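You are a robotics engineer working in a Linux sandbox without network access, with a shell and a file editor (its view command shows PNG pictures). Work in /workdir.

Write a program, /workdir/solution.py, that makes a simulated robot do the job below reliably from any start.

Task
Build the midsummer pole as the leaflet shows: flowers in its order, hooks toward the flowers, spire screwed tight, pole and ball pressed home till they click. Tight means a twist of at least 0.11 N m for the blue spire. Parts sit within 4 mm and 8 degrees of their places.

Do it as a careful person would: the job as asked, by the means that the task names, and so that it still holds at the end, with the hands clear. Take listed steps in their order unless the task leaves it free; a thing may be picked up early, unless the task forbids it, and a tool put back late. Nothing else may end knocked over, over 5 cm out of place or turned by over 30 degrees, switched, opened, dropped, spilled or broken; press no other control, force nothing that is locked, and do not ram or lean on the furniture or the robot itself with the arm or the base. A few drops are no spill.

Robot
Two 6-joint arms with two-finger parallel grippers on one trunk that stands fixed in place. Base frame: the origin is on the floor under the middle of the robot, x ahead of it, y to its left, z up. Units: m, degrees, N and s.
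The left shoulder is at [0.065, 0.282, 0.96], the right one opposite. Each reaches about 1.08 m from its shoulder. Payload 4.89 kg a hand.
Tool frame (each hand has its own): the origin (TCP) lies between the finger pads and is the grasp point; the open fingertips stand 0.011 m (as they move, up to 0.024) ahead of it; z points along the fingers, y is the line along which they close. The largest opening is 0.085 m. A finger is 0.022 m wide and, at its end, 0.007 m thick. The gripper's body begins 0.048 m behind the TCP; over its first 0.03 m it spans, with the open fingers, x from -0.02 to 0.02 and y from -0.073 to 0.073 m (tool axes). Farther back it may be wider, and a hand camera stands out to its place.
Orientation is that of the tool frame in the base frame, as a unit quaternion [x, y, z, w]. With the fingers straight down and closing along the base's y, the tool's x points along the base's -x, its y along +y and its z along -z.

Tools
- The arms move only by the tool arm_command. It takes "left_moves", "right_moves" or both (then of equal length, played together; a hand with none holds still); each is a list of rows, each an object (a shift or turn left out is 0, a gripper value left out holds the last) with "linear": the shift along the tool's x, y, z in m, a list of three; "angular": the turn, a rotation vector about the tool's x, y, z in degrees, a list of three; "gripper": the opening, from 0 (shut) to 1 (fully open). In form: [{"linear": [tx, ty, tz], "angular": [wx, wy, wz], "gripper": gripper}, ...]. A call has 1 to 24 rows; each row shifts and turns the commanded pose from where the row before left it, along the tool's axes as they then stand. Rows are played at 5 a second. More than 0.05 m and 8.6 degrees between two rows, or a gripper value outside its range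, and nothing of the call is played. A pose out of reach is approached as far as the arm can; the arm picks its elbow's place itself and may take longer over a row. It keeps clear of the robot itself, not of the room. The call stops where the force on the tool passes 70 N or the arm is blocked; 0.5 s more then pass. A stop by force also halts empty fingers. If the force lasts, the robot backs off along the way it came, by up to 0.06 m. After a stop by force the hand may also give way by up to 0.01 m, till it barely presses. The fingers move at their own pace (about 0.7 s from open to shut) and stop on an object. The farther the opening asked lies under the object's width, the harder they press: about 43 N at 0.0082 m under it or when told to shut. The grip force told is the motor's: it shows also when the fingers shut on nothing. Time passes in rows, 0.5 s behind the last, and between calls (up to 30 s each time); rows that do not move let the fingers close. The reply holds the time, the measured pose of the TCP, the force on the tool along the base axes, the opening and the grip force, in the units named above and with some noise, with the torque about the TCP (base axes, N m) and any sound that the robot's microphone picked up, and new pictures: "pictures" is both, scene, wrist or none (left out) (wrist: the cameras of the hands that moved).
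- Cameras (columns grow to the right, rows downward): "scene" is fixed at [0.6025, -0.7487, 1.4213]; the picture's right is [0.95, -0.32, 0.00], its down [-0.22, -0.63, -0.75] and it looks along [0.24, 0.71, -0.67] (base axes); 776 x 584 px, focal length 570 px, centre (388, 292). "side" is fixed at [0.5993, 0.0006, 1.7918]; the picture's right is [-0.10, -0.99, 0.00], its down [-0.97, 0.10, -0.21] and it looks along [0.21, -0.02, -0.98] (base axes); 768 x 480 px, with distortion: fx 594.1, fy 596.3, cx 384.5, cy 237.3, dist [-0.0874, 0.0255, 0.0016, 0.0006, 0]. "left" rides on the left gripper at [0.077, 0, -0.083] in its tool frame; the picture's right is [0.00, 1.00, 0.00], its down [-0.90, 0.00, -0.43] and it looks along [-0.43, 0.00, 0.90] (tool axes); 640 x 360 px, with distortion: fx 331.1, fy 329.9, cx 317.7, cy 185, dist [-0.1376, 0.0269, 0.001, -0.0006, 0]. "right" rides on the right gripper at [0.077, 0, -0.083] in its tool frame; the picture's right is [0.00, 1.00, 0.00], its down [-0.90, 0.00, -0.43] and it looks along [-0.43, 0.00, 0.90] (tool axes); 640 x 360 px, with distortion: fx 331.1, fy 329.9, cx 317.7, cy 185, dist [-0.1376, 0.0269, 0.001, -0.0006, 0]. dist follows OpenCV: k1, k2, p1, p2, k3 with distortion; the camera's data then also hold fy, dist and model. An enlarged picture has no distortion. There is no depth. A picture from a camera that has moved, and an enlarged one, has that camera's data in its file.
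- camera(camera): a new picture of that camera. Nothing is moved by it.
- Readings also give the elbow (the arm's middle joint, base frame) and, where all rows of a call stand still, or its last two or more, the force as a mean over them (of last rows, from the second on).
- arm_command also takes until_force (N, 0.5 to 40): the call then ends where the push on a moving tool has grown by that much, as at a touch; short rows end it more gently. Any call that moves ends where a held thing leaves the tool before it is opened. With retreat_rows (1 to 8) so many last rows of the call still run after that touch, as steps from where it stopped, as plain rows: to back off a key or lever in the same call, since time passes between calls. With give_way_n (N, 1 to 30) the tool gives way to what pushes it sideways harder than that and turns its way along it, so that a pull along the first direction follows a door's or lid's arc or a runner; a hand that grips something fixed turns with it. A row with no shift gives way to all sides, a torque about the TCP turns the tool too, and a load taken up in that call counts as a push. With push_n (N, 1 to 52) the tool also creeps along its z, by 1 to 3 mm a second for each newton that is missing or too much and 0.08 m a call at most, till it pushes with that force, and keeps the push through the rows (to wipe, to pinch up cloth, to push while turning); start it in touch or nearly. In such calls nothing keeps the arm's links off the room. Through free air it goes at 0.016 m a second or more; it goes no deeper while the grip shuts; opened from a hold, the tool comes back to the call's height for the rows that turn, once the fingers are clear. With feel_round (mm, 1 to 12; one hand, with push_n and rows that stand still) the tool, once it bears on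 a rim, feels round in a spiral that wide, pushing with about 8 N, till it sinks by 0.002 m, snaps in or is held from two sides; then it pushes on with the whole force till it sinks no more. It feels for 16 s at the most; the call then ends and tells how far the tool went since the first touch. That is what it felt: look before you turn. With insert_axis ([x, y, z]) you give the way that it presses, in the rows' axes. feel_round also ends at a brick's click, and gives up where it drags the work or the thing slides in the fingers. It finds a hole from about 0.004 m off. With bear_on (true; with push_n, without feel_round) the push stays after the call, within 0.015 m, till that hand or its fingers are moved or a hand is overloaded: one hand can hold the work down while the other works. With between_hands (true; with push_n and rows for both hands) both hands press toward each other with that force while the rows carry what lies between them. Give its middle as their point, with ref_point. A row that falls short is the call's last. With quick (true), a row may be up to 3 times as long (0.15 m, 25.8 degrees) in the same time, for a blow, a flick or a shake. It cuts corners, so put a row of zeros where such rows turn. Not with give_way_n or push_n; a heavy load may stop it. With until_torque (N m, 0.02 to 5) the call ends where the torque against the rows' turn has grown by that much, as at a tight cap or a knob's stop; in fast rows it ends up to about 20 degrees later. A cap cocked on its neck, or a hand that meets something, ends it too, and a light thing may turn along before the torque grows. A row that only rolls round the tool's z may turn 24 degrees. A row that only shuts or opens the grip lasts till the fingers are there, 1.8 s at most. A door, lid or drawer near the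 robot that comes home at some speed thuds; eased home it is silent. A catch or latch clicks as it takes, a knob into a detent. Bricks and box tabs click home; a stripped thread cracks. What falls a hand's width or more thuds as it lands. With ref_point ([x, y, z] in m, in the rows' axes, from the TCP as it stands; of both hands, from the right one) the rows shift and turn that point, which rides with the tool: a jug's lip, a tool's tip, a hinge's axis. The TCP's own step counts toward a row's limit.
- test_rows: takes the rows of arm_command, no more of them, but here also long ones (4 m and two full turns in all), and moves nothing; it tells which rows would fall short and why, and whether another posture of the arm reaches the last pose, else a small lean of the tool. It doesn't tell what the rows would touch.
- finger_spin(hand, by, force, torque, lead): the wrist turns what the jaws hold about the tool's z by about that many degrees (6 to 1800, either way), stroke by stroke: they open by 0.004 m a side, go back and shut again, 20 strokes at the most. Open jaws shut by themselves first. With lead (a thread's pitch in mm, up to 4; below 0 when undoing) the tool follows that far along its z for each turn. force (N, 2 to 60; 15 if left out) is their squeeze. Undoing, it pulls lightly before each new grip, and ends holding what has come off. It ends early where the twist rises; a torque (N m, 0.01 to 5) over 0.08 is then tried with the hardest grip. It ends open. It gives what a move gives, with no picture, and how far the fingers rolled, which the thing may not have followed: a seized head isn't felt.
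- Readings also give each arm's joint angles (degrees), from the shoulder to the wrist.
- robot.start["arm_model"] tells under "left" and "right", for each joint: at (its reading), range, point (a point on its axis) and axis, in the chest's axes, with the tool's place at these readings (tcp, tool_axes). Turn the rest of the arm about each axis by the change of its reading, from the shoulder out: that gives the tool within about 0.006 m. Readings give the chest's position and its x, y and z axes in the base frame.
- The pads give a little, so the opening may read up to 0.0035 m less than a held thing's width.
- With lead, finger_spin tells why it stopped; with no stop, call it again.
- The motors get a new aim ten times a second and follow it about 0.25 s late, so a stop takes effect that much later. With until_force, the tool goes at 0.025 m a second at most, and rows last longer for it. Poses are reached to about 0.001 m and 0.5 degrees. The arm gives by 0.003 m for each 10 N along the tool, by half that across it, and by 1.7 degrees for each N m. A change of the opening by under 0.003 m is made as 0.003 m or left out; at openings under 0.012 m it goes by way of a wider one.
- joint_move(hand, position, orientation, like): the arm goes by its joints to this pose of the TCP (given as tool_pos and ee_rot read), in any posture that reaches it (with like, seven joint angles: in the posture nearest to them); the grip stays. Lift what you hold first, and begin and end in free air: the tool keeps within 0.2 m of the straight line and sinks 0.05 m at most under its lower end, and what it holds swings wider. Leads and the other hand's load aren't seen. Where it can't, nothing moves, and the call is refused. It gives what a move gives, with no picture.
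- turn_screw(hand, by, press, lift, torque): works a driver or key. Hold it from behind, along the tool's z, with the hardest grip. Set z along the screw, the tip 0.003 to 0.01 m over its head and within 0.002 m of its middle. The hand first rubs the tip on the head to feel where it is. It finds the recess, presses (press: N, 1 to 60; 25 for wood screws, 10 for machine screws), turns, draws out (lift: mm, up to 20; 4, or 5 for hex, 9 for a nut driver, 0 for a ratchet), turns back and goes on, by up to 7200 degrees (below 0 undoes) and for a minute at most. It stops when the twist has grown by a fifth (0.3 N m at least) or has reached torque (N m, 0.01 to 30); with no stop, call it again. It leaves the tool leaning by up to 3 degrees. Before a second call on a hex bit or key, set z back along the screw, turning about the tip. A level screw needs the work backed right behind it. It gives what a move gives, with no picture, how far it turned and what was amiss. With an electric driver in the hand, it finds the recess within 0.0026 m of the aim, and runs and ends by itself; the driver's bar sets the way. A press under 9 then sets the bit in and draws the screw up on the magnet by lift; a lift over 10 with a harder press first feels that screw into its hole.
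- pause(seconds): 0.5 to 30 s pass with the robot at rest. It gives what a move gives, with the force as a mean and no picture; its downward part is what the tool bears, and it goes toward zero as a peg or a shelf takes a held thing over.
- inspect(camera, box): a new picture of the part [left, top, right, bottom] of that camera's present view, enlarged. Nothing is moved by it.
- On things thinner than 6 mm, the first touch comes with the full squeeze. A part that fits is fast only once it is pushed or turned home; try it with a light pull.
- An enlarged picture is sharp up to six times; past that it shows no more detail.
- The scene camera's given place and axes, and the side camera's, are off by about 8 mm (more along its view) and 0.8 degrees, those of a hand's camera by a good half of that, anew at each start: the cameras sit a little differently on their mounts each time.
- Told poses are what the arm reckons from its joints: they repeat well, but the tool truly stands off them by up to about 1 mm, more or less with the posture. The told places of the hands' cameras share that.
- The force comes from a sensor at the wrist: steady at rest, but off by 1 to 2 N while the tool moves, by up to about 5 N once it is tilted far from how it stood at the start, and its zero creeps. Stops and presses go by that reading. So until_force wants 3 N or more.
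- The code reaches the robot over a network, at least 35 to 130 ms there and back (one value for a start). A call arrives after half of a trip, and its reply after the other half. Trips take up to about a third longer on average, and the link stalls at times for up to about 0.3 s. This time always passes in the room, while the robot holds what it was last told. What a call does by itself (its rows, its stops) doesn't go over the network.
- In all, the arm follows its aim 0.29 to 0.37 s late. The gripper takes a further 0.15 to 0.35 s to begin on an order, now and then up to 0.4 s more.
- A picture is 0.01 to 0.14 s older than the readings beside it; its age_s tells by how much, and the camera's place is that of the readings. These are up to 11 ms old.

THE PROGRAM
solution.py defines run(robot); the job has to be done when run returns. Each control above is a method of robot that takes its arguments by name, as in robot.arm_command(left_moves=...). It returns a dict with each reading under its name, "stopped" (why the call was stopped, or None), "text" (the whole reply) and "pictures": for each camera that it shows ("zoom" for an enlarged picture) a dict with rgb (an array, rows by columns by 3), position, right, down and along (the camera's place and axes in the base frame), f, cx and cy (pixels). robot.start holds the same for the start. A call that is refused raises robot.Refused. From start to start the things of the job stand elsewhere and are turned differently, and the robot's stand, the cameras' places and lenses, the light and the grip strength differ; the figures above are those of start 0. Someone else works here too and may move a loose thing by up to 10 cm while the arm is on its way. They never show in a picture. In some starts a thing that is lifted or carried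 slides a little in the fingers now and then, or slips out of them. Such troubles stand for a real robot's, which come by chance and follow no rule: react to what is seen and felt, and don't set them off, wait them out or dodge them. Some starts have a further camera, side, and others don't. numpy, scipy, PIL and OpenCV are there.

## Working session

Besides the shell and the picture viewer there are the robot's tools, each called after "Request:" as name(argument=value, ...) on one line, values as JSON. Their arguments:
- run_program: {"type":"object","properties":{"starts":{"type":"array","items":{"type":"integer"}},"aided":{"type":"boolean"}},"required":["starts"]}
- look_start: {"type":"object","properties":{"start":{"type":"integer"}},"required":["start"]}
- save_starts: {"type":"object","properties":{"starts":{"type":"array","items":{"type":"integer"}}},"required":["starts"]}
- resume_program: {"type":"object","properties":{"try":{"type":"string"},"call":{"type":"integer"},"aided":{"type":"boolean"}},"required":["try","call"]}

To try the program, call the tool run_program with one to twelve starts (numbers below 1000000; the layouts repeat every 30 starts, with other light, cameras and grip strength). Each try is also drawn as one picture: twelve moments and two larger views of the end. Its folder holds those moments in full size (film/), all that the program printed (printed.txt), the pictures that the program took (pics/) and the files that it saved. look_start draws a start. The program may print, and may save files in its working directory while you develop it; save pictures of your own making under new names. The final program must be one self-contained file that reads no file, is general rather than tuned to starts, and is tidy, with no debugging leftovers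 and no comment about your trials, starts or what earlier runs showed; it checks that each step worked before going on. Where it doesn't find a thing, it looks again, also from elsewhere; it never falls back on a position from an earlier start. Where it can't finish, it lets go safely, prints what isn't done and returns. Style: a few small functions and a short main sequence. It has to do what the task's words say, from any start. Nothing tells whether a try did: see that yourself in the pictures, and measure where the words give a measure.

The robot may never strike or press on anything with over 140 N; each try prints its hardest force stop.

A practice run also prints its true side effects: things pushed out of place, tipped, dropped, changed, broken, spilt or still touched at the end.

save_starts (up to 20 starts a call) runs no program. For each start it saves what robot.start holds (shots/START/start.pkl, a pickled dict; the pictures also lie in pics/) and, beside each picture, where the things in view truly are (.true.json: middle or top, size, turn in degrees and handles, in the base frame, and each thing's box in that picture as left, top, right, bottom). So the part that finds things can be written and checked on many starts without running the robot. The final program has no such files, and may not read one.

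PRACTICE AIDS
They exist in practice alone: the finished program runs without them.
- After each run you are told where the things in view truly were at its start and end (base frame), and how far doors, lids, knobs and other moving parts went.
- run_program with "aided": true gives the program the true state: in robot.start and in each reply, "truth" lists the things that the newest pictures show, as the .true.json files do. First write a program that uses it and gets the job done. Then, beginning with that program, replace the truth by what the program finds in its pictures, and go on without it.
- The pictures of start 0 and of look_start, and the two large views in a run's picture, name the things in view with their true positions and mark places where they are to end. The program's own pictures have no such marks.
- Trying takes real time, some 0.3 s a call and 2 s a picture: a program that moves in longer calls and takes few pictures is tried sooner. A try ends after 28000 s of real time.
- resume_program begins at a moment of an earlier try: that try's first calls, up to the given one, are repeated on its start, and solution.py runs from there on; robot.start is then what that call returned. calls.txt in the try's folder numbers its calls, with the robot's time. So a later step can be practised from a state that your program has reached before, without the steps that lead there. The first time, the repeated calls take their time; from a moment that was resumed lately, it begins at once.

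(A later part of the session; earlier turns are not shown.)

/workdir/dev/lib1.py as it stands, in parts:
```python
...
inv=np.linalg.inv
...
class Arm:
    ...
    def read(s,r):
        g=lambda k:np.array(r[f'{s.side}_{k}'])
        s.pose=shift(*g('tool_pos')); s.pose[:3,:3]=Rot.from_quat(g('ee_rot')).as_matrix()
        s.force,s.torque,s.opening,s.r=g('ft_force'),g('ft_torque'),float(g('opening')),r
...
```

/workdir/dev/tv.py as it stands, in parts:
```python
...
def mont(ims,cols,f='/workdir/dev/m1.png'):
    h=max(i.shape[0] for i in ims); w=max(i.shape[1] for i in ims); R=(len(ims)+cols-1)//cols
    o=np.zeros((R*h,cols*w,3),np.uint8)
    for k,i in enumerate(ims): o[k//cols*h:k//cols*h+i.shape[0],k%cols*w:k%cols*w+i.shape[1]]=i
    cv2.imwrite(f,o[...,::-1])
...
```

View /workdir/dev/m1.png

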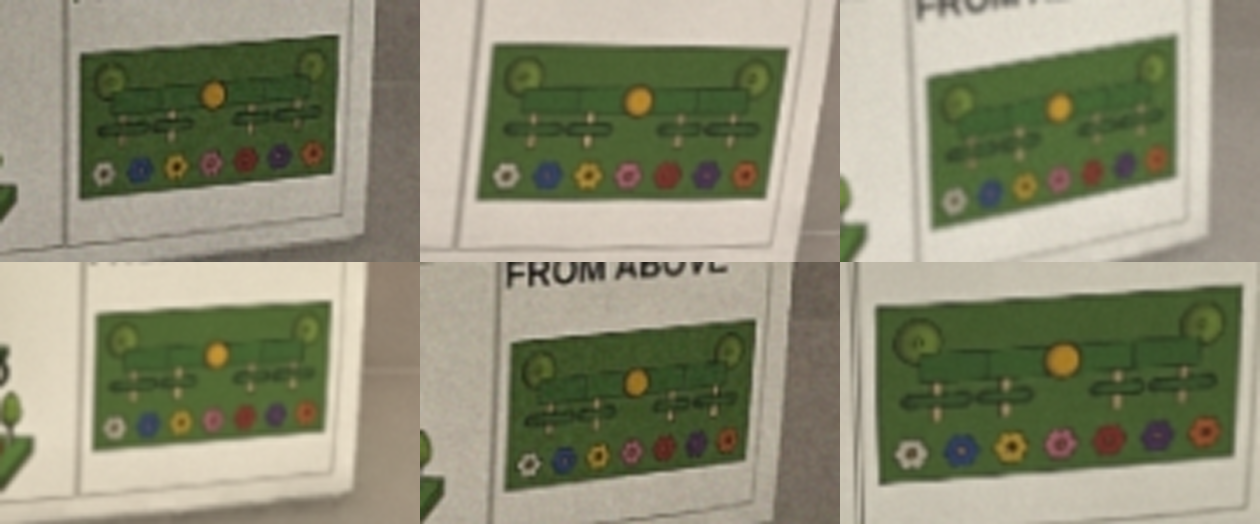

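```bash
cd /workdir; df -h . | tail -1; ls runs/019_start1 runs/019_start1/pics | head -50; python - <<'E'
import pickle,os
for r in range(2,19):
    f=f'/workdir/runs/{r:03d}_start0/log.pkl'
    if os.path.exists(f):
        try: print(r,' '.join(f"{i}:{e['tag']}/{e['hand'][0]}" for i,e in enumerate(pickle.load(open(f,'rb')))))
        except Exception as x: print(r,x)
E
cat dev/meas.py | head -30; cat dev/kin.py
```

```text
/dev/vda        252G  1.9G   80G   3% /
runs/019_start1:
calls.txt
film
film.png
log.pkl
out.txt
pics
printed.txt
solution.py

runs/019_start1/pics:
000_left.json
000_left.png
000_right.json
000_right.png
000_scene.json
000_scene.png
000_side.json
000_side.png
002_right.json
002_right.png
004_left.json
004_left.png
007_left.json
007_left.png
009_left.json
009_left.png
012_left.json
012_left.png
014_left.json
014_left.png
017_left.json
017_left.png
019_left.json
019_left.png
022_right.json
022_right.png
024_right.json
024_right.png
027_right.json
027_right.png
029_right.json
029_right.png
032_right.json
032_right.png
034_right.json
034_right.png
3 0:leaf/l 1:leafz/l 2:foot/l 3:footz/l 4:foot/l 5:footz/l 6:foot/l 7:footz/l 8:foot/l 9:footz/l 10:fl/l 11:flz/l 12:wr/l 13:wrz/l 14:ball/l 15:foot/r 16:footz/r 17:foot/r 18:footz/r 19:foot/r 20:footz/r 21:foot/r 22:footz/r 23:pole/r 24:bars/r
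4 0:grip/r 1:grip/r 2:own/l 3:grip/r 4:grip/r 5:grip/r 6:poletop/r 7:pole/r 8:birch/r 9:poletop2/r 10:bar/r 11:hook/r 12:sleeve/r 13:spire/r
5 0:leaf/l 1:leaf/l
6 0:/l 1:/l 2:/r 3:/r 4:/l 5:/l 6:/r 7:/r 8:/r 9:/l 10:/l 11:/r 12:/r 13:/r 14:/r
7 0:/r 1:/l
8 0:/l 1:/l 2:/l 3:/l
9 0:/l 1:/l 2:/l 3:/r 4:/r 5:/r 6:/r 7:/l 8:/r
10 0:/r 1:/l 2:/r 3:/r 4:/l 5:/r 6:/r 7:/r 8:/l 9:/r
11 0:/r 1:/l 2:/r 3:/r 4:/l 5:/r 6:/r 7:/r 8:/l 9:/r 10:/r 11:/l
12 0:/r 1:/l 2:/r 3:/l 4:/l 5:/l 6:/l
13 0:/l 1:/l 2:/l 3:/l 4:/l 5:/l 6:/l 7:/l 8:/l 9:/l
14 0:own/r 1:/l 2:/l 3:/l 4:/l
15 0:own/r 1:/l 2:/l 3:/l 4:/l 5:/l 6:/l
16 0:own/r 1:/r 2:/r 3:/l 4:/r 5:/l 6:/l 7:/l 8:/l 9:/l 10:/l
17 0:/l 1:/l 2:/l 3:/r 4:/r 5:/r 6:/r 7:/l 8:/l 9:/l 10:/r 11:/r 12:/r 13:/r
import sys; sys.path.insert(0,'/workdir/dev')
from cal0 import *
CAL={'left':([-.4,3.9,-.2],[-.28,.144,.027]),'right':([6.27,.35,-.68],[-.349,.095,.562])}
def cam(e):
    p=e['pic']; R=camR(p)
    if e['hand'] not in CAL: return p['position'],R
    t,r=CAL[e['hand']]; return p['position']+R@np.array(t)/1000, R@Rot.from_rotvec(np.radians(r)).as_matrix()
def ray(e,u,v):
    c,R=cam(e); return c,R@rays(e['pic'],[[u,v]])[0]
def onplane(e,u,v,p0,n):
    c,d=ray(e,u,v); return c+d*np.dot(np.array(p0)-c,n)/np.dot(d,n)
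def onz(e,u,v,z): return onplane(e,u,v,[0,0,z],[0,0,1])
def onaxis(e,u,v,xy):
    c,_=cam(e); n=np.array([xy[0]-c[0],xy[1]-c[1],0]); n/=np.linalg.norm(n); P=onplane(e,u,v,[*xy,0],n)
    return round(np.dot(P[:2]-xy,[-n[1],n[0]])*1000,1),round(P[2]*1000,1)
def tri(*a):
    A=np.zeros((3,3));b=np.zeros(3)
    for e,u,v in a:
        c,d=ray(e,u,v); d=d/np.linalg.norm(d); M=np.eye(3)-np.outer(d,d); A+=M;b+=M@c
    return np.linalg.solve(A,b)
import numpy as np,pickle
from scipy.spatial.transform import Rotation as Rot
S=pickle.load(open('/workdir/shots/0/start.pkl','rb'))
M=S['arm_model']; CH=np.array([0,0,.96])
IDX=[0,1,3,4,5,6]
def fk(h,q):
    m=M[h]; R=np.eye(3); t=np.zeros(3); pts=[];axs=[]
    for k,i in enumerate(IDX):
        a=np.array(m['axis'][i]);a/=np.linalg.norm(a); p=np.array(m['point'][i])
        pts.append(R@p+t+CH);axs.append(R@a)
        r=Rot.from_rotvec(a*np.radians(q[k]-m['at'][i])).as_matrix()
        t=R@(p-r@p)+t; R=R@r
    return R@np.array(m['tcp'])+t+CH, R@np.array(m['tool_axes']).T, np.array(pts),np.array(axs)
def ik(h,p,Rt,q=None):
    q=np.array([M[h]['at'][i] for i in IDX]) if q is None else np.array(q,float)
    p0,R0,_,_=fk(h,q); rv=Rot.from_matrix(Rt@R0.T).as_rotvec()
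    for s in list(np.linspace(0,1,15))+[1]*15:
        pp=p0+(np.array(p)-p0)*s; RR=Rot.from_rotvec(rv*s).as_matrix()@R0
        for _ in range(2):
            c,R,pts,axs=fk(h,q)
            e=np.r_[pp-c,Rot.from_matrix(RR@R.T).as_rotvec()*.3]
            J=np.vstack([np.cross(axs,c-pts).T,axs.T*.3])
            q=q+np.degrees(np.linalg.solve(J.T@J+1e-5*np.eye(6),J.T@e)).clip(-10,10)
            q[2]=max(q[2],2)
    return q,np.linalg.norm(e)
def aim(az,tilt,top=False):
    R=Rot.from_euler('yz',[180-tilt,az],degrees=True)
    return (R*Rot.from_euler('z',180*top,degrees=True)).as_matrix()
if __name__=='__main__':
    np.set_printoptions(precision=3,suppress=True)
    print(aim(0,30))
    for name,h,p,cases in [
      ('far flower','left',[.87,-.17,.815],[(-90,30,0),(-70,30,0),(-60,30,0),(-70,35,0),(-90,45,1),(-70,45,1)]),
      ('near flower','left',[.86,.07,.815],[(-90,30,0),(-70,30,0),(0,0,0)]),
      ('rack flower','left',[.95,.17,.815],[(-90,30,0),(-70,30,0),(0,30,0),(-90,45,1)]),
      ('birch hole','right',[.97,.07,.82],[(30,30,0),(30,35,0),(60,45,1),(90,45,1)]),
      ('birch rack','right',[1.06,-.16,.82],[(15,30,0),(15,35,0),(45,45,1),(60,45,1)]),
      ('bar on','right',[.92,-.07,1.02],[(90,30,0),(90,45,1),(105,45,1),(105,55,1),(75,45,1),(105,60,1)]),
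      ('spire','right',[.92,-.04,1.02],[(25,0,0),(25,20,0),(25,30,0),(-20,30,0),(70,30,0),(-20,35,0),(70,35,0),(-35,45,0),(85,45,0)]),
      ('wreath','left',[.88,-.15,.93],[(0,30,0),(15,30,0),(-12,30,0),(0,45,0),(15,45,0),(15,45,1),(-12,45,1)]),
      ]:
        for az,t,top in cases:
            q,e=ik(h,p,aim(az,t,top)); print(name,az,t,top,q.round(0),round(e,4))
```

```bash
cd /workdir; cat > dev/t4.py <<'E'
exec(open('/workdir/dev/tv.py').read())
def g(r,i): return np.ascontiguousarray(pickle.load(open(f'/workdir/runs/{r:03d}_start0/log.pkl','rb'))[i]['pic']['rgb'][::-1,::-1])
mont([cv2.resize(g(*a),(533,300)) for a in [(3,13),(16,1),(16,2),(16,3),(16,4),(16,6),(11,9),(11,10),(11,11),(9,6),(9,7),(17,3)]],3)
E
python dev/t4.py
```

```text
(no output)
```

View /workdir/dev/m1.png

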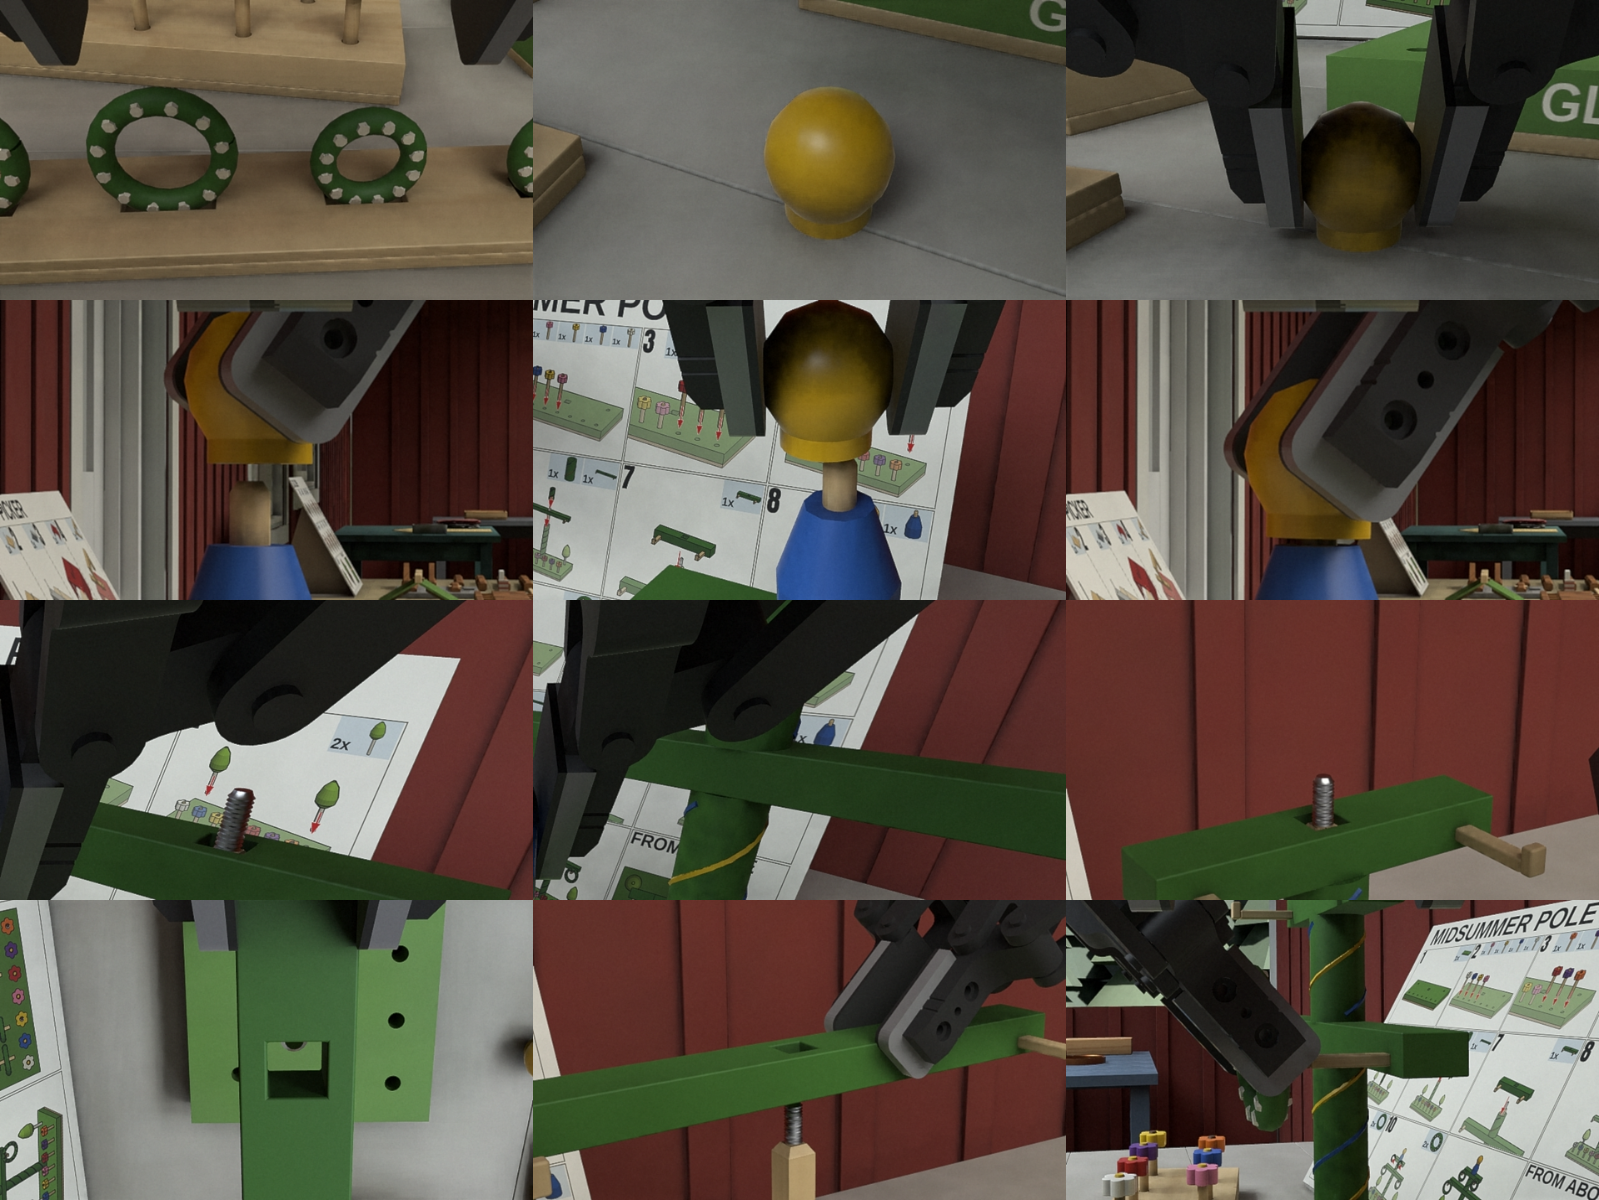

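```bash
cd /workdir; for r in 015 016 018; do echo "== $r"; sed -n '/^def run/,$p' runs/${r}_start0/solution.py | cut -c1-220; done; cut -c1-200 runs/016_start0/out.txt | tail -14; grep -h -i -E "feel|felt" runs/0*/out.txt | cut -c100-420 | head -8
```

```text
== 015
def run(robot):
    R,L=Arm(robot,'right'),Arm(robot,'left')
    ax=np.array([.9165,-.0510,.984])
    T0=shift(.9170,-.0525,1.009)@aim(65,33)
    def at(a,dz=0): return shift(*ax)@shift(z=dz)@turn('z',a)@shift(*-ax)@T0
    def stroke(a0,a1,tag,**kw):
        n=int(np.ceil(abs(a1-a0)/8)); return R.follow([at(a,a/360*.001) for a in np.linspace(a0,a1,n+1)[1:]]+[at(a1,a1/360*.001)]*3,tag=tag,**kw)
    R.go(T0,tag='back'); R.shot('own')
    for k in range(3):
        R.grip(.01); L.zoom(ax,.08)
        for a in range(0,-90,-15):
            r=stroke(a,a-15,f'turn{k} {a-15}')
            if 'crack' in r['text'] or R.torque[2]>.5: L.zoom(ax,.08); R.grip(.037); return
        L.zoom(ax,.08); R.grip(.037); R.go(T0,deg=15,quick=True,tag='back')
    save()
== 016
def run(robot):
    R,L=Arm(robot,'right'),Arm(robot,'left')
    ax=np.array([.9165,-.0510,.984]); F=shift(.9167,-.0508,.764)@turn('z',3); FL=shift(.0002,.0018)@F
    T0=shift(.9170,-.0525,1.009)@aim(65,33)
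    def at(a,dz=0): return shift(*ax)@shift(z=dz)@turn('z',a)@shift(*-ax)@T0
    H=FL@shift(-.025,.122,.0078)@aim(-80,45)@shift(z=-.024)
    L.go(shift(z=.06)@H,width=0,tag='over'); L.go(shift(z=.008)@H); L.follow([L.goal]*8,push_n=15,bear_on=True,tag='hold')
    R.grip(.01); R.wait()
    R.follow([at(a,a/360*.001) for a in np.linspace(0,-90,19)[1:]],until_torque=.22,tag='tight'); R.wait(); t=R.torque[2]; R.shot('own')
    R.grip(.037); R.wait(); P('twist',t-R.torque[2]); L.wait()
    R.go(R.pose@shift(z=-.06))
    L.go(shift(z=.1)@H,tag='up'); L.go(shift(.8,.25,1.05)@aim(-70,55)); L.look(ax+[0,0,.04],.33,-85,64)
    # ball
    G=aim(25,35)@shift(z=-.0154); B=shift(.7569,.0398,.755)
    R.go(shift(.76,-.05,1.06)@aim(25,35)); R.go(shift(z=.06)@B@G,width=.045); R.zoom(B[:3,3],.1); R.go(B@G); R.grip(.01); R.zoom(B[:3,3],.1)
    R.go(shift(z=.29)@B@G); R.go(shift(*ax[:2],1.047)@G,tag='hover'); L.zoom(ax+[0,0,.045],.09); R.zoom(ax+[0,0,.045],.1)
    R.line([0,0,-.02],10,until_force=4,tag='down'); L.zoom(ax+[0,0,.045],.09)
    R.follow([R.goal]*3,push_n=8,feel_round=3,insert_axis=(-R.pose[2,:3]).tolist(),tag='feel'); L.zoom(ax+[0,0,.045],.09)
    for f in (6,12,18,25):
        r=R.line([0,0,-.014],14,until_force=f,tag=f'press{f}'); L.zoom(ax+[0,0,.045],.09)
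        if 'heard' in r['text']: break
        R.line([0,0,f*.0002],2,still=2,tag='ease')
    R.grip(.04); R.go(R.pose@shift(z=-.06)); L.zoom(ax+[0,0,.045],.09)
    R.look([.89,-.05,.93],.33,80,64)
    save()
== 018
def run(robot):
    R,L=Arm(robot,'right'),Arm(robot,'left')
    ax=np.array([.9165,-.0515,.984]); F=shift(.9167,-.0508,.764)@turn('z',3); FL=shift(.0002,.0018)@F
    T0=shift(.9170,-.0530,1.0095)@aim(65,33)
    def at(a,dz=0): return shift(*ax)@shift(z=dz)@turn('z',a)@shift(*-ax)@T0
    H=FL@shift(-.025,.120,.0055)@aim(-75,30)@shift(z=-.024)
    L.go(shift(0,.05,.15)@H,width=0); L.go(shift(z=.008)@H); L.line([0,0,-.015],6,until_force=4,tag='touch')
    L.follow([L.goal]*6,push_n=20,bear_on=True,insert_axis=(-L.pose[2,:3]).tolist(),tag='hold')
    for k in range(2):
        R.wait(); R.grip(.01); R.wait(); R.shot('own',[100,0,540,248])
        for a in range(-6,-91,-6):
            r=R.follow([at(a)]*4,tag=f'a{a}')
            if 'crack' in r['text'] or R.torque[2]>1.0: R.shot('own',[100,0,540,248]); R.grip(.037); R.wait(); return
        R.grip(.037); R.wait(); R.go(T0,deg=15,quick=True)
    R.shot('own',[100,0,540,248]); L.wait()
wait t=352.2 p=[ 916.8  -54.3 1010.5] e=[0.  0.4 0.1] 0.4 F=[ 0.  -0.6  0.8] T=[0.04 0.07 0.  ] o=0.0372 g=0.0 el=47.5 j7=-38.1
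twist -0.14
wait t=353.3 p=[886.6  74.8 787.9] e=[-0.1 -0.6  0. ] 0.1 F=[-3.   6.9 15.2] T=[-0.06 -0.15  0.2 ] o=0.0 g=33.9 el=62.0 j7=-67.6
up t=357.4 p=[881.7  84.  880.6] e=[-0.03 -4.06 -8.17] 0.1 F=[-1.  -0.6 -2.1] T=[-0.17 -0.19  0.16] o=0.0 g=35.1 el=63.0 j7=-68.5
grip t=370.7 p=[747.9  35.8 767.6] e=[-0.99 -0.27 -0.01] 0.3 F=[ 0.2 -1.7  1.3] T=[0.18 0.18 0.13] o=0.0257 g=42.6 el=86.5 j7=-0.6
hover t=376.0 p=[ 908.7  -54.3 1059.4] e=[ 0.21  0.43 -0.21] 0.5 F=[-0.1 -1.5  0.8] T=[0.14 0.11 0.08] o=0.0257 g=43.2 el=53.0 j7=-10.0
down t=377.6 p=[ 908.7  -54.1 1056.5] e=[ 0.21  0.63 16.89] 0.5 F=[ 0.3 -1.6  1.6] T=[0.18 0.13 0.11] o=0.0257 g=42.6 el=53.4 j7=-10.0 stopped in row 5 (right hand): the force on the tool changed by a
feel t=387.1 p=[ 909.5  -56.2 1046.5] e=[  0.8  -2.1 -10. ] 1.0 F=[ 0.7 -2.   3. ] T=[0.17 0.17 0.12] o=0.0257 g=42.6 el=55.1 j7=-10.6 the right tool went since the first touch: [0.0013, -0.0022, -0.0
press6 t=388.9 p=[ 909.3  -56.4 1046.5] e=[-0.2 -0.2 14. ] 0.3 F=[ 0.8 -1.8  3.4] T=[0.16 0.18 0.11] o=0.0257 g=42.4 el=55.5 j7=-10.6 stopped in row 6 (right hand): the force on the tool changed by as
ease t=390.4 p=[ 909.8  -56.5 1047.4] e=[ 0.5 -0.1 -0.3] 0.4 F=[ 0.3 -1.9  1.5] T=[0.16 0.16 0.12] o=0.0257 g=42.5 el=55.0 j7=-10.5
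press12 t=393.3 p=[ 909.5  -56.7 1046.4] e=[ 0.2 -0.3 12.7] 0.4 F=[ 0.3 -2.   3. ] T=[0.2  0.11 0.12] o=0.0257 g=42.7 el=55.9 j7=-10.5 stopped in row 12 (right hand): the force on the tool changed by 
ease t=394.8 p=[ 909.7  -56.2 1048.2] e=[ 0.2  0.5 -0.6] 0.8 F=[ 0.7 -1.4  0.8] T=[0.13 0.14 0.08] o=0.0257 g=43.3 el=54.9 j7=-10.6
press18 t=398.3 p=[ 909.5  -56.7 1045. ] e=[ 0.   0.  10.2] 0.4 F=[ 1.2 -1.3 17.5] T=[ 0.13 -0.04  0.08] o=0.0257 g=42.9 el=56.2 j7=-10.7 heard: snap
grip t=400.3 p=[ 909.6  -56.7 1045.1] e=[ 0.1  0.  10.3] 0.4 F=[-0.5 -1.2  0.9] T=[0.13 0.06 0.05] o=0.0403 g=0.1 el=56.2 j7=-10.7
7=-39.5 left joints allow a turn about the tool's z of: [130.0, -210.0] the left tool went since the first touch: [-0.0014, 0.0007, -0.018] stopped in row 3 (left hand): it sank and bears again, or is held from two sides; the commanded pose is now the measured one
=-37.0 left joints allow a turn about the tool's z of: [130.0, -210.0] the left tool went since the first touch: [-0.0033, -0.0016, -0.018] stopped in row 3 (left hand): it sank and bears again, or is held from two sides; the commanded pose is now the measured one
j7=10.1 the right tool went since the first touch: [-0.0002, -0.0012, -0.0004]
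 j7=-6.8 the right tool went since the first touch: [0.0004, -0.0016, -0.0074] stopped in row 3 (right hand): it sank and bears again, or is held from two sides
j7=-9.6 the right tool went since the first touch: [0.0016, 0.0006, -0.0558] stopped in row 3 (right hand): it sank and bears again, or is held from two sides
j7=-31.3 the right tool went since the first touch: [-0.0011, 0.0001, -0.0628] stops so far: 2, the hardest at 70 N
9.9 j7=-52.5 the right tool went since the first touch: [0.0017, 0.0024, -0.0094] stopped in row 3 (right hand): it sank and bears again, or is held from two sides
2] o=0.0257 g=42.6 el=55.1 j7=-10.6 the right tool went since the first touch: [0.0013, -0.0022, -0.0097] stopped in row 3 (right hand): it sank and bears again, or is held from two sides
```

```bash
cd /workdir; cat > dev/src/a_geometry.py <<'E'
"""Builds the midsummer pole kit with two arms.

One arm carries each part while the other watches from the side. Parts are located by fitting
their outlines to the pictures of the hand cameras.

Poses are 4 x 4 matrices in the base frame. A part's own frame has its origin in the middle of
its underside, z up and x away from the robot.
"""
from dataclasses import dataclass
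from functools import cached_property
from itertools import product

import cv2
import numpy as np
from numpy.linalg import inv, norm
from scipy.optimize import least_squares
from scipy.spatial import Delaunay
from scipy.spatial.transform import Rotation

MM = 0.001
TABLE = 0.74


class Mishap(Exception):
    """A step did not work out."""


# ---------------------------------------------------------------- geometry

def shift(x=0.0, y=0.0, z=0.0):
    pose = np.eye(4)
    pose[:3, 3] = x, y, z
    return pose


def turn(axes, *degrees):
    pose = np.eye(4)
    pose[:3, :3] = Rotation.from_euler(axes, np.squeeze(degrees), degrees=True).as_matrix()
    return pose


def nudge(six):
    """The pose given by a shift and a rotation vector."""
    pose = shift(*six[:3])
    pose[:3, :3] = Rotation.from_rotvec(six[3:]).as_matrix()
    return pose


def as_six(pose):
    return np.r_[pose[:3, 3], Rotation.from_matrix(pose[:3, :3]).as_rotvec()]


def apply(pose, points):
    return np.asarray(points) @ pose[:3, :3].T + pose[:3, 3]


def close(first, second, millimetres, degrees):
    six = as_six(inv(first) @ second)
    return norm(six[:3]) <= millimetres * MM and norm(six[3:]) <= np.radians(degrees)


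def aim(azimuth, tilt):
    """Tool orientation: fingers tilted from straight down toward the azimuth, camera underneath."""
    return turn('ZY', azimuth, 180 - tilt)


def heading(direction):
    return np.degrees(np.arctan2(direction[1], direction[0]))


def route(start, end, bulge=(0, 0, 0)):
    """Poses, one row apart, on a smooth way from start to end that swings out by the bulge."""
    way, spin = (end - start)[:3, 3], as_six(inv(start) @ end)[3:]
    speed = max(norm(6 * u * (1 - u) * way + 3 * (1 - 2 * u) * np.array(bulge)) for u in np.linspace(0, 1, 9))
    rows = int(max(speed / .042, 1.5 * np.degrees(norm(spin)) / 8.2, 2)) + 1
    poses = []
    for u in np.linspace(0, 1, rows + 1)[1:]:
        share = u * u * (3 - 2 * u)
        poses.append(shift(*share * way + 3 * u * (1 - u) * np.array(bulge)) @ start
                     @ nudge(np.r_[0, 0, 0, share * spin]))
    return poses


def line(start, way, step):
    """Poses from start along the way (m), about step (mm) apart."""
    rows = int(np.ceil(norm(way) / (step * MM)))
    return [shift(*np.multiply(way, k / rows)) @ start for k in range(1, rows + 1)]


E
cat > dev/src/b_kit.py <<'E'
# ---------------------------------------------------------------- the kit (sizes in mm)

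def block(xs, ys, zs):
    return np.array(list(product(xs, ys, zs))) * MM


def lathe(*rings, at=(0, 0), sides=24):
    """Points on rings (radius, height) about an upright axis."""
    angles = np.arange(sides) * 2 * np.pi / sides
    return np.array([(at[0] + r * np.cos(a), at[1] + r * np.sin(a), z) for r, z in rings for a in angles]) * MM


def globe(radius, height, lowest=0, step=15):
    angles = np.radians(range(lowest, 181, step))
    return lathe(*zip(radius * np.sin(angles), height - radius * np.cos(angles)), sides=360 // step)


def grips(height, tilts, azimuths=(0,), back=14):
    """Tool poses on an upright part, each with a rank: the tilts are in order of preference."""
    return [(rank, shift(z=height * MM) @ aim(azimuth, tilt) @ shift(z=-back * MM))
            for (rank, tilt), azimuth in product(enumerate(tilts), azimuths)]


@dataclass(eq=False)
class Kind:
    """What the program knows about one kind of part."""
    shape: list             # convex pieces, each a colour and its corners; the first is the body
    waist: float            # height at which the body is widest
    width: float = 0        # across the grip
    grips: list = ()
    symmetry: int = 360     # turn about z that leaves it the same; 0 if it is round
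    depth: float = 18       # how far it goes in or on
    stands: float = 0       # height of its underside over the table, as supplied
    waits: tuple = (0, 0)   # where it is held to be measured: in front of its seat, and over its entry
    clicks: bool = False

    @cached_property
    def turns(self):
        return [turn('z', angle) for angle in range(0, 360, self.symmetry or 15)]

    @cached_property
    def solid(self):
        """Points that fill the part."""
        clouds = []
        for cloud in (cloud for colour, cloud in self.shape if colour != 'hole'):
            low, high = cloud.min(0) / MM, cloud.max(0) / MM
            spacing = 10 if min(high[:2] - low[:2]) > 50 else 5
            grid = block(*[np.linspace(a, b, int((b - a) / spacing) + 2) for a, b in zip(low, high)])
            clouds += [cloud[::len(cloud) // 60 + 1], grid[Delaunay(cloud).find_simplex(grid, tol=1e-6) >= 0]]
        return np.vstack(clouds)


def flower(colour):
    petals = [(colour, lathe((4.6, 47), (4.6, 57), at=(8.4 * np.sin(a), 8.4 * np.cos(a)), sides=12))
              for a in np.radians(range(0, 360, 60))]
    return Kind(petals + [('wood', lathe((4, 0), (4, 47)))], 52, 24, grips(52, (30, 38, 46), (30,)),
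                symmetry=60, stands=6)


def bar(half, hook, depth):
    hooks = [('wood', block(xs, (y - 2.5, y + 2.5), zs))
             for y in (hook, -hook) for xs, zs in (((-37, -11), (3, 8)), ((-41, -37), (3, 13)))]
    holds = [(rank + aside / 15, shift(y=side * aside * MM) @ pose)
             for side, aside, (rank, tilt) in product((-1, 1), (15, 30), enumerate((45, 55, 35)))
             for _, pose in grips(1.5 + 11 * np.sin(np.radians(tilt)), (-tilt,), (90 * side,), 22.6)]
    return Kind([('green', block((-11, 11), (-half, half), (0, 14)))] + hooks, 7, 22, holds,
                depth=depth, waits=(35, 0))


def wreath(radius):
    beads = [globe(4, 0, step=30) + np.array([0, np.sin(a), np.cos(a)]) * (radius - 4) * MM + (0, 0, radius * MM)
             for a in np.radians(range(0, 361, 20))]
    return Kind([('green', np.vstack(pair)) for pair in zip(beads, beads[1:])], radius, 2 * radius,
                grips(radius, (40, 46, 52), back=15), symmetry=180, depth=radius - 7, stands=6, waits=(34, -10))


FLOWER_ORDER = ('white', 'blue', 'yellow', 'pink', 'red', 'purple', 'orange')
FLOWER_HOLES = [(-66, 37 * k) for k in range(3, -4, -1)]
BIRCH_HOLES = [(20, 105), (20, -105)]
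FOOT = Kind([('green', block((-88, 48), (-135, 135), (6, 24))), ('hole', block((-7.4, 7.4), (-7.4, 7.4), (24,)))]
            + [('hole', lathe((4.4, 24), at=hole)) for hole in FLOWER_HOLES + BIRCH_HOLES], 24)
BIRCH = Kind([('green', lathe((6, 44), (13, 50), (16.5, 60), (16.3, 70), (11.5, 87), (3, 99))),
              ('pale', lathe((4, 0), (4, 44)))], 66, 33, grips(66, (35, 43, 51), back=12), symmetry=0, stands=6)
POLE = Kind([('green', lathe((11.7, 18), (11.7, 162))), ('wood', block((-7, 7), (-7, 7), (0, 18))),
             ('wood', block((-5, 5), (-5, 5), (162, 231))), ('steel', lathe((2.6, 234), (2.6, 247)))],
            120, 23, grips(82, (46, 52), range(0, 90, 15)), symmetry=90, stands=6, clicks=True)
SLEEVE = Kind([('green', lathe((11.3, 0), (11.3, 46)))], 25, 22, grips(35, (35, 43, 51)), symmetry=0, depth=72)
SPIRE = Kind([('blue', lathe((14, 0), (14, 16), (7.5, 35))), ('wood', lathe((3.5, 35), (3.5, 45)))],
             10, 27, grips(17, (33,)), symmetry=0, depth=12)
BALL = Kind([('yellow', globe(13, 15, 45)), ('yellow', lathe((8.7, 0), (8.7, 5)))],
            15, 26, grips(15, (35, 42), back=15.4), symmetry=0, depth=10, clicks=True)
LONG_BAR, SHORT_BAR, LARGE_WREATH, SMALL_WREATH = bar(104, 92, 86), bar(54, 42, 26), wreath(25), wreath(20.5)


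@dataclass(eq=False)
class Part:
    name: str
    kind: Kind
    parent: 'Part' = None
    offset: tuple = ()          # of its seat from the parent's origin
    found: np.ndarray = None    # where it was last seen
    placed: bool = False

    @property
    def seat(self):
        return self.parent.pose @ shift(*np.multiply(self.offset, MM))

    @property
    def pose(self):
        return self.seat if self.placed else self.found


def leaflet():
    """The foot, and the parts in the order in which the leaflet mounts them."""
    foot = Part('foot', FOOT)
    pole = Part('pole', POLE, foot, (0, 0, 6))
    long_bar, short_bar = Part('long bar', LONG_BAR, pole, (0, 0, 162)), Part('short bar', SHORT_BAR, pole, (0, 0, 222))
    spire = Part('spire', SPIRE, short_bar, (0, 0, 14))
    return foot, [
        *(Part(f'{colour} flower', flower(colour), foot, (*hole, 6)) for colour, hole in zip(FLOWER_ORDER, FLOWER_HOLES)),
        *(Part(f'{side} birch', BIRCH, foot, (*hole, 6)) for side, hole in zip(('left', 'right'), BIRCH_HOLES)),
        pole, long_bar, Part('sleeve', SLEEVE, pole, (0, 0, 176)), short_bar, spire, Part('ball', BALL, spire, (0, 0, 35)),
        Part('large left wreath', LARGE_WREATH, long_bar, (-25, 92, -34)),
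        Part('large right wreath', LARGE_WREATH, long_bar, (-25, -92, -34)),
        Part('small left wreath', SMALL_WREATH, short_bar, (-25, 42, -25)),
        Part('small right wreath', SMALL_WREATH, short_bar, (-25, -42, -25))]


E
git -C /workdir status >/dev/null 2>&1 || true; rm -f dev/src/b_shapes.py
cat > dev/src/c_vision.py <<'E'
# ---------------------------------------------------------------- seeing

# hue from, hue to, saturation from, saturation to, least brightness (the table's being 1)
COLOURS = {
    'green': (62, 150, .27, 1, .04), 'wood': (22, 52, .15, .55, .2), 'blue': (205, 240, .38, 1, .04),
    'purple': (252, 300, .3, 1, .04), 'pink': (312, 352, .2, 1, .2), 'red': (-8, 12, .64, 1, .15),
    'orange': (15, 32, .62, 1, .15), 'yellow': (36, 58, .57, 1, .1), 'white': (0, 360, 0, .12, 1.1),
    'pale': (0, 360, 0, .25, .25), 'steel': (0, 360, 0, .3, 0),
}


def camera_pose(picture):
    pose = shift(*picture['position'])
    pose[:3, :3] = Rotation.from_matrix(np.transpose([picture[axis] for axis in ('right', 'down', 'along')])).as_matrix()
    return pose


class View:
    """One enlarged picture, sorted into colours."""

    def __init__(self, picture, mount, grey, distance):
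        self.told, self.f = camera_pose(picture), picture['f']
        self.pose = self.told @ mount
        self.centre = np.array([picture['cx'], picture['cy']])
        self.pixel = distance / self.f
        rgb = cv2.GaussianBlur(picture['rgb'].astype(np.float32), (0, 0), 0.8)
        plain = (rgb.min(2) > .75 * rgb.max(2)) & (rgb.max(2) > 70)
        self.grey = np.median(rgb[plain], 0) if grey is None else grey
        self.hue, self.saturation, self.brightness = cv2.split(cv2.cvtColor(rgb / self.grey, cv2.COLOR_RGB2HSV))
        self.masks = {'gripper': np.float32((self.brightness < .45) & (self.saturation < .25))}

    def mask(self, colour):
        if colour not in self.masks:
            if colour == 'hole':
                size = int(min(24 * MM / self.pixel, 200)) | 1
                around = cv2.morphologyEx(self.brightness, cv2.MORPH_CLOSE, np.ones((size, size)))
                inside = (self.brightness < .8 * around) & (self.mask('green') + self.mask('gripper') > 0)
            else:
                first, last, dull, vivid, dark = COLOURS[colour]
                inside = (((self.hue - first) % 360 <= last - first) & (self.brightness >= dark)
                          & (self.saturation >= dull) & (self.saturation <= vivid))
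            self.masks[colour] = np.float32(inside)
        return self.masks[colour]

    def sample(self, colour, pixels, outside=0):
        pixels = np.float32(pixels)
        return cv2.remap(self.mask(colour), pixels[..., 0], pixels[..., 1], cv2.INTER_LINEAR, borderValue=outside)

    def project(self, points, pose=np.eye(4)):
        seen = apply(inv(self.pose) @ pose, points)
        return seen[..., :2] / np.maximum(seen[..., 2:], .02) * self.f + self.centre


def outline(shape, pose, view):
    """The shape's outline in a view, by colour: points in the shape's frame, and outward normals."""
    cover = np.zeros(view.hue.shape, np.uint8)
    rims = {}
    for colour, cloud in shape:
        pixels = view.project(cloud, pose)
        ring = cv2.convexHull(np.float32(pixels), returnPoints=False)[:, 0]
        ring = np.r_[ring, ring[0]]
        sides = np.diff(pixels[ring], axis=0)
        way = np.r_[0, np.cumsum(norm(sides, axis=1))]
        marks = np.linspace(0, way[-1], int(np.clip(way[-1] * view.pixel / (1.5 * MM), 16, 200)), False)
        along = sides[np.searchsorted(way, marks, 'right') - 1]
        points = np.stack([np.interp(marks, way, cloud[ring, k]) for k in range(3)], 1)
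        normals = along[:, ::-1] * (1, -1) / norm(along, axis=1)[:, None]
        rims.setdefault(colour, []).append(np.c_[points, normals])
        if colour != 'hole':
            cv2.fillConvexPoly(cover, np.int32(pixels[ring] * 16), 1, shift=4)
    for colour, rim in rims.items():
        points, normals = np.hsplit(np.vstack(rim), [3])
        beyond = np.rint(view.project(points, pose) + 2 * normals).astype(int)
        keep = ((beyond >= 4) & (beyond < np.array(cover.shape[::-1]) - 4)).all(1)
        if colour != 'hole':
            keep[keep] = cover[beyond[keep, 1], beyond[keep, 0]] == 0
        if keep.any():
            yield colour, points[keep], normals[keep]


def edges(shape, pose, view, span):
    """Looks across the outline, up to span (m) either way, for the edge of the right colour.

    Gives the outline's points, their normals, the pixels of the edges, and the number of
    points that the gripper does not hide.
    """
    found, looked = [np.zeros((0, 7))], 0
    step = max(span / view.pixel / 8, .5)
    across = np.arange(-11.5, 12)[:, None] * step
    for colour, points, normals in outline(shape, pose, view):
        pixels = view.project(points, pose)
        lines = pixels[:, None] + across * normals[:, None]
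        total = np.c_[np.zeros(len(lines)), np.cumsum(view.sample(colour, lines), 1)]
        drop = (2 * total[:, 3:-3] - total[:, :-6] - total[:, 6:]) / 3
        best = np.argmax(drop - .02 * np.abs(np.arange(-9, 10)), 1)
        rows = np.arange(len(best))
        offset = (best - 12 + total[rows, best + 6] - total[rows, best]) * step
        hidden = view.sample('gripper', lines, outside=1) > .5
        sharp = drop[rows, best] > .7
        if colour != 'hole':
            sharp &= ~hidden[rows, best + 5]
            looked -= np.sum(hidden[:, 13] & ~sharp)
        looked += len(rows)
        found.append(np.c_[points, normals, pixels + offset[:, None] * normals][sharp])
    return *np.hsplit(np.vstack(found), [3, 5]), looked


def misses(pose, view, points, normals, pixels):
    """How far (m) the outline stands off the edges, and how that changes with the pose."""
    local = inv(view.pose) @ pose
    seen = apply(local, points)
    flat = seen[:, :2] / seen[:, 2:]
    miss = np.sum((flat - (pixels - view.centre) / view.f) * normals, 1) * seen[:, 2]
    slope = np.c_[normals, -np.sum(normals * flat, 1)] @ local[:3, :3]
    return miss, np.c_[slope, np.cross(points, slope)]


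def fit(shape, guess, views, frame, freedom, spans=(8, 8, 5, 3, 2, 1.2, 1.2)):
    """Moves the shape onto its edges in the views; gives its pose and the share of the outline that matches.

    freedom tells how far it may stray from the guess along and about the frame's axes (mm, degrees).
    """
    stiffness = 1 / np.maximum(np.r_[np.multiply(freedom[:3], MM), np.radians(freedom[3:])], 1e-6) ** 2
    shape = [(colour, apply(inv(frame) @ guess, cloud)) for colour, cloud in shape]
    pose = frame
    for span in np.multiply(spans, MM):
        found = [(view, edges(shape, pose, view, span)) for view in views]
        for _ in range(2):
            miss, slope = map(np.concatenate, zip(*[misses(pose, view, *seen[:3]) for view, seen in found]))
            weight = 1 / (1 + (3 * miss / span) ** 2) ** 2 / MM ** 2
            pull = slope.T @ (weight * miss) + stiffness * as_six(inv(frame) @ pose)
            pose = pose @ nudge(-np.linalg.solve(slope.T * weight @ slope + np.diag(stiffness), pull))
    near = max(.8 * MM, 1.5 * min(view.pixel for view in views))
    return pose @ inv(frame) @ guess, np.sum(np.abs(miss) < near) / max(sum(seen[3] for _, seen in found), 20)


def fit_resting(kind, guess, views):
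    """Fits a part that rests on something: it can only be shifted and turned on the level."""
    frame = shift(*apply(guess, (0, 0, kind.waist * MM)))
    turns = 30 if kind.symmetry else 0
    starts = np.arange(0, kind.symmetry, 22.5) if 0 < kind.symmetry <= 90 else (0,)
    return max((fit(kind.shape, guess @ turn('z', angle), views, frame, (15, 15, 0, 0, 0, turns)) for angle in starts),
               key=lambda result: result[1])


LEVEL = block(np.arange(550, 1200, 2), np.arange(-650, 650, 2), (0,)).reshape(325, 650, 3)


def level_map(colour, z, views):
    """Where on the level z all views that see the spot show the colour."""
    votes = seen = 0
    for view in views:
        pixels = view.project(LEVEL + (0, 0, z))
        votes += view.sample(colour, pixels)
        seen += 1 - view.sample('gripper', pixels, outside=1)
    return np.uint8((votes > .7 * seen) & (seen > min(len(views), 2) - .5))


def search(kind, views):
    """Places where the views may show such a part, with the share of its outline that matches; best first."""
    body = np.vstack([cloud for colour, cloud in kind.shape if colour == kind.shape[0][0]])
    centre = np.r_[body[:, 0].mean(), 0, kind.waist * MM]
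    z = TABLE + (kind.stands + kind.waist) * MM
    patches = cv2.morphologyEx(level_map(kind.shape[0][0], z, views), cv2.MORPH_CLOSE, np.ones((3, 3)))
    results = []
    for contour in cv2.findContours(patches, cv2.RETR_EXTERNAL, cv2.CHAIN_APPROX_NONE)[0]:
        (column, row), sides, angle = cv2.minAreaRect(contour)
        if abs(max(sides) * 2 * MM - np.ptp(body[:, 1])) < .2 * np.ptp(body[:, 1]) + 12 * MM:
            spot = shift(*LEVEL[round(row), round(column)][:2], z)
            yaw = (180 if sides[0] < sides[1] else 90) - angle
            for angle in [(yaw + 90) % 180 - 90, (yaw + 90) % 180 + 90][:1 + (kind.symmetry == 360)]:
                results.append(fit_resting(kind, spot @ turn('z', angle) @ shift(*-centre), views))
    return sorted(results, key=lambda result: -result[1])


def calibrate(foot, views_by_arm):
    """Finds how the cameras truly sit on their hands from views of the foot; gives the mounts and the foot's pose."""
    spread = np.r_[np.tile([4 * MM] * 3 + [np.radians(.5)] * 3, 2), 1, 1, 1]
    views = sum(views_by_arm, [])

    def unpack(values):
        mounts = [nudge(six) for six in values[:12].reshape(2, 6)]
        for mount, own in zip(mounts, views_by_arm):
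            for view in own:
                view.pose = view.told @ mount
        return mounts, foot @ nudge(np.r_[values[12:14], 0, 0, 0, values[14]])

    def errors(values):
        pose = unpack(values)[1]
        return np.concatenate([misses(pose, view, *seen[:3])[0] / MM for view, seen in zip(views, found)]
                              + [2 * values / spread])

    values = np.zeros(15)
    for span in (14, 14, 8, 4, 2, 1.5):
        pose = unpack(values)[1]
        found = [edges(FOOT.shape, pose, view, span * MM) for view in views]
        values = least_squares(errors, values, x_scale=MM, loss='cauchy', f_scale=span / 4).x
    return unpack(values)


E
cat > dev/src/d_arm.py <<'E'
# ---------------------------------------------------------------- arms

REACH = 0.805   # longest way from shoulder to wrist that is used
SLACK = 14      # how much wider than a part the fingers open (mm)


def gripper_boxes(opening):
    """The gripper as boxes in the tool frame (lowest and highest corner), for an opening in mm."""
    half, tip = opening / 2, 24 - 13 * (max(opening - SLACK, 0) / 85) ** 1.7
    finger = [((-11, half, tip - 8), (11, half + 7, tip)), ((-11, half, tip - 37), (11, half + 12.5, tip - 8)),
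              ((-14, half, -48), (14, half + 24, tip - 37))]
    other = [((a[0], -b[1], a[2]), (b[0], -a[1], b[2])) for a, b in finger]
    body = [((-20, -73, -85), (20, 73, -48)), ((-56, -62, -300), (45, 62, -85)), ((45, -22, -124), (104, 22, -90))]
    return np.array(finger + other + body) * MM


def gap(points, pose, boxes):
    """The least distance from boxes that ride on the pose to the points and to the table."""
    local = apply(inv(pose), points)
    local = local[((local > boxes.min((0, 1)) - .03) & (local < boxes.max((0, 1)) + .03)).all(1), None]
    lowest = pose[2, 3] + (boxes * pose[2, :3]).min(1).sum(1).min()
    return min(np.maximum(boxes[:, 0] - local, local - boxes[:, 1]).max(2).min(initial=.03), lowest - TABLE + 6 * MM)


class Arm:
    """One arm with its hand and its camera."""

    def __init__(self, robot, side):
        self.robot, self.side, self.outward = robot, side, 1 if side == 'left' else -1
        self.read(robot.start)
        self.goal, self.heard = self.pose, ''
        self.home = shift(.58, .36 * self.outward, 1.06) @ aim(-20 * self.outward, 20)
        self.lens = robot.start['pictures'][side]
        self.camera = inv(self.pose) @ camera_pose(self.lens)
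        self.mount, self.grey = np.eye(4), None
        self.part = self.hold = None    # what it holds, and the tool's pose in that part's frame

    def read(self, reply):
        self.pose = shift(*reply[f'{self.side}_tool_pos'])
        self.pose[:3, :3] = Rotation.from_quat(reply[f'{self.side}_ee_rot']).as_matrix()
        self.opening, self.twist = reply[f'{self.side}_opening'] / MM, reply[f'{self.side}_ft_torque'][2]

    def follow(self, poses, opening=None, **options):
        """Plays the poses as rows from the last commanded pose; tells whether nothing stopped it."""
        for first in range(0, len(poses), 24):
            rows = []
            for pose in poses[first:first + 24]:
                step, self.goal = as_six(inv(self.goal) @ pose), pose
                rows.append({'linear': step[:3].tolist(), 'angular': np.degrees(step[3:]).tolist()})
            if opening is not None:
                rows[0]['gripper'] = opening / 85
            reply = self.robot.arm_command(**{f'{self.side}_moves': rows}, **options)
            self.read(reply)
            self.heard += reply['text'].partition('heard')[2]
            if reply['stopped'] or 'push_n' in options:
                self.goal = self.pose
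                return False
        return True

    def move(self, target, bulge=(0, 0, 0), **options):
        self.goal = self.pose
        return self.follow(route(self.pose, target, bulge) + [target], **options)

    def set_fingers(self, opening):
        self.follow([self.goal], opening)

    def eye_on(self, point, distance, azimuth, tilt):
        """The tool pose from which the camera looks at the point."""
        return shift(*point) @ aim(azimuth, tilt) @ shift(*-apply(self.camera, (0, 0, distance)))

    def view(self, point, height):
        """An enlarged picture of the point that is at least so high (m) there, if the lens allows."""
        seen = apply(inv(self.pose @ self.camera), point)
        size = np.array(self.lens['rgb'].shape[1::-1])
        half = size / 2 * min(height / seen[2] * self.lens['f'] / size[1], 1)
        centre = np.clip(seen[:2] / seen[2] * self.lens['f'] + (self.lens['cx'], self.lens['cy']), half, size - half)
        reply = self.robot.inspect(camera=self.side, box=[round(edge) for edge in (*centre - half, *centre + half)])
        view = View(reply['pictures']['zoom'], self.mount, self.grey, seen[2])
        self.grey = view.grey
        return view

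    def posture(self, pose):
        """For a tool pose: the way from shoulder to wrist, the last joint's angle, and points along the arm."""
        along = pose[:3, 2]
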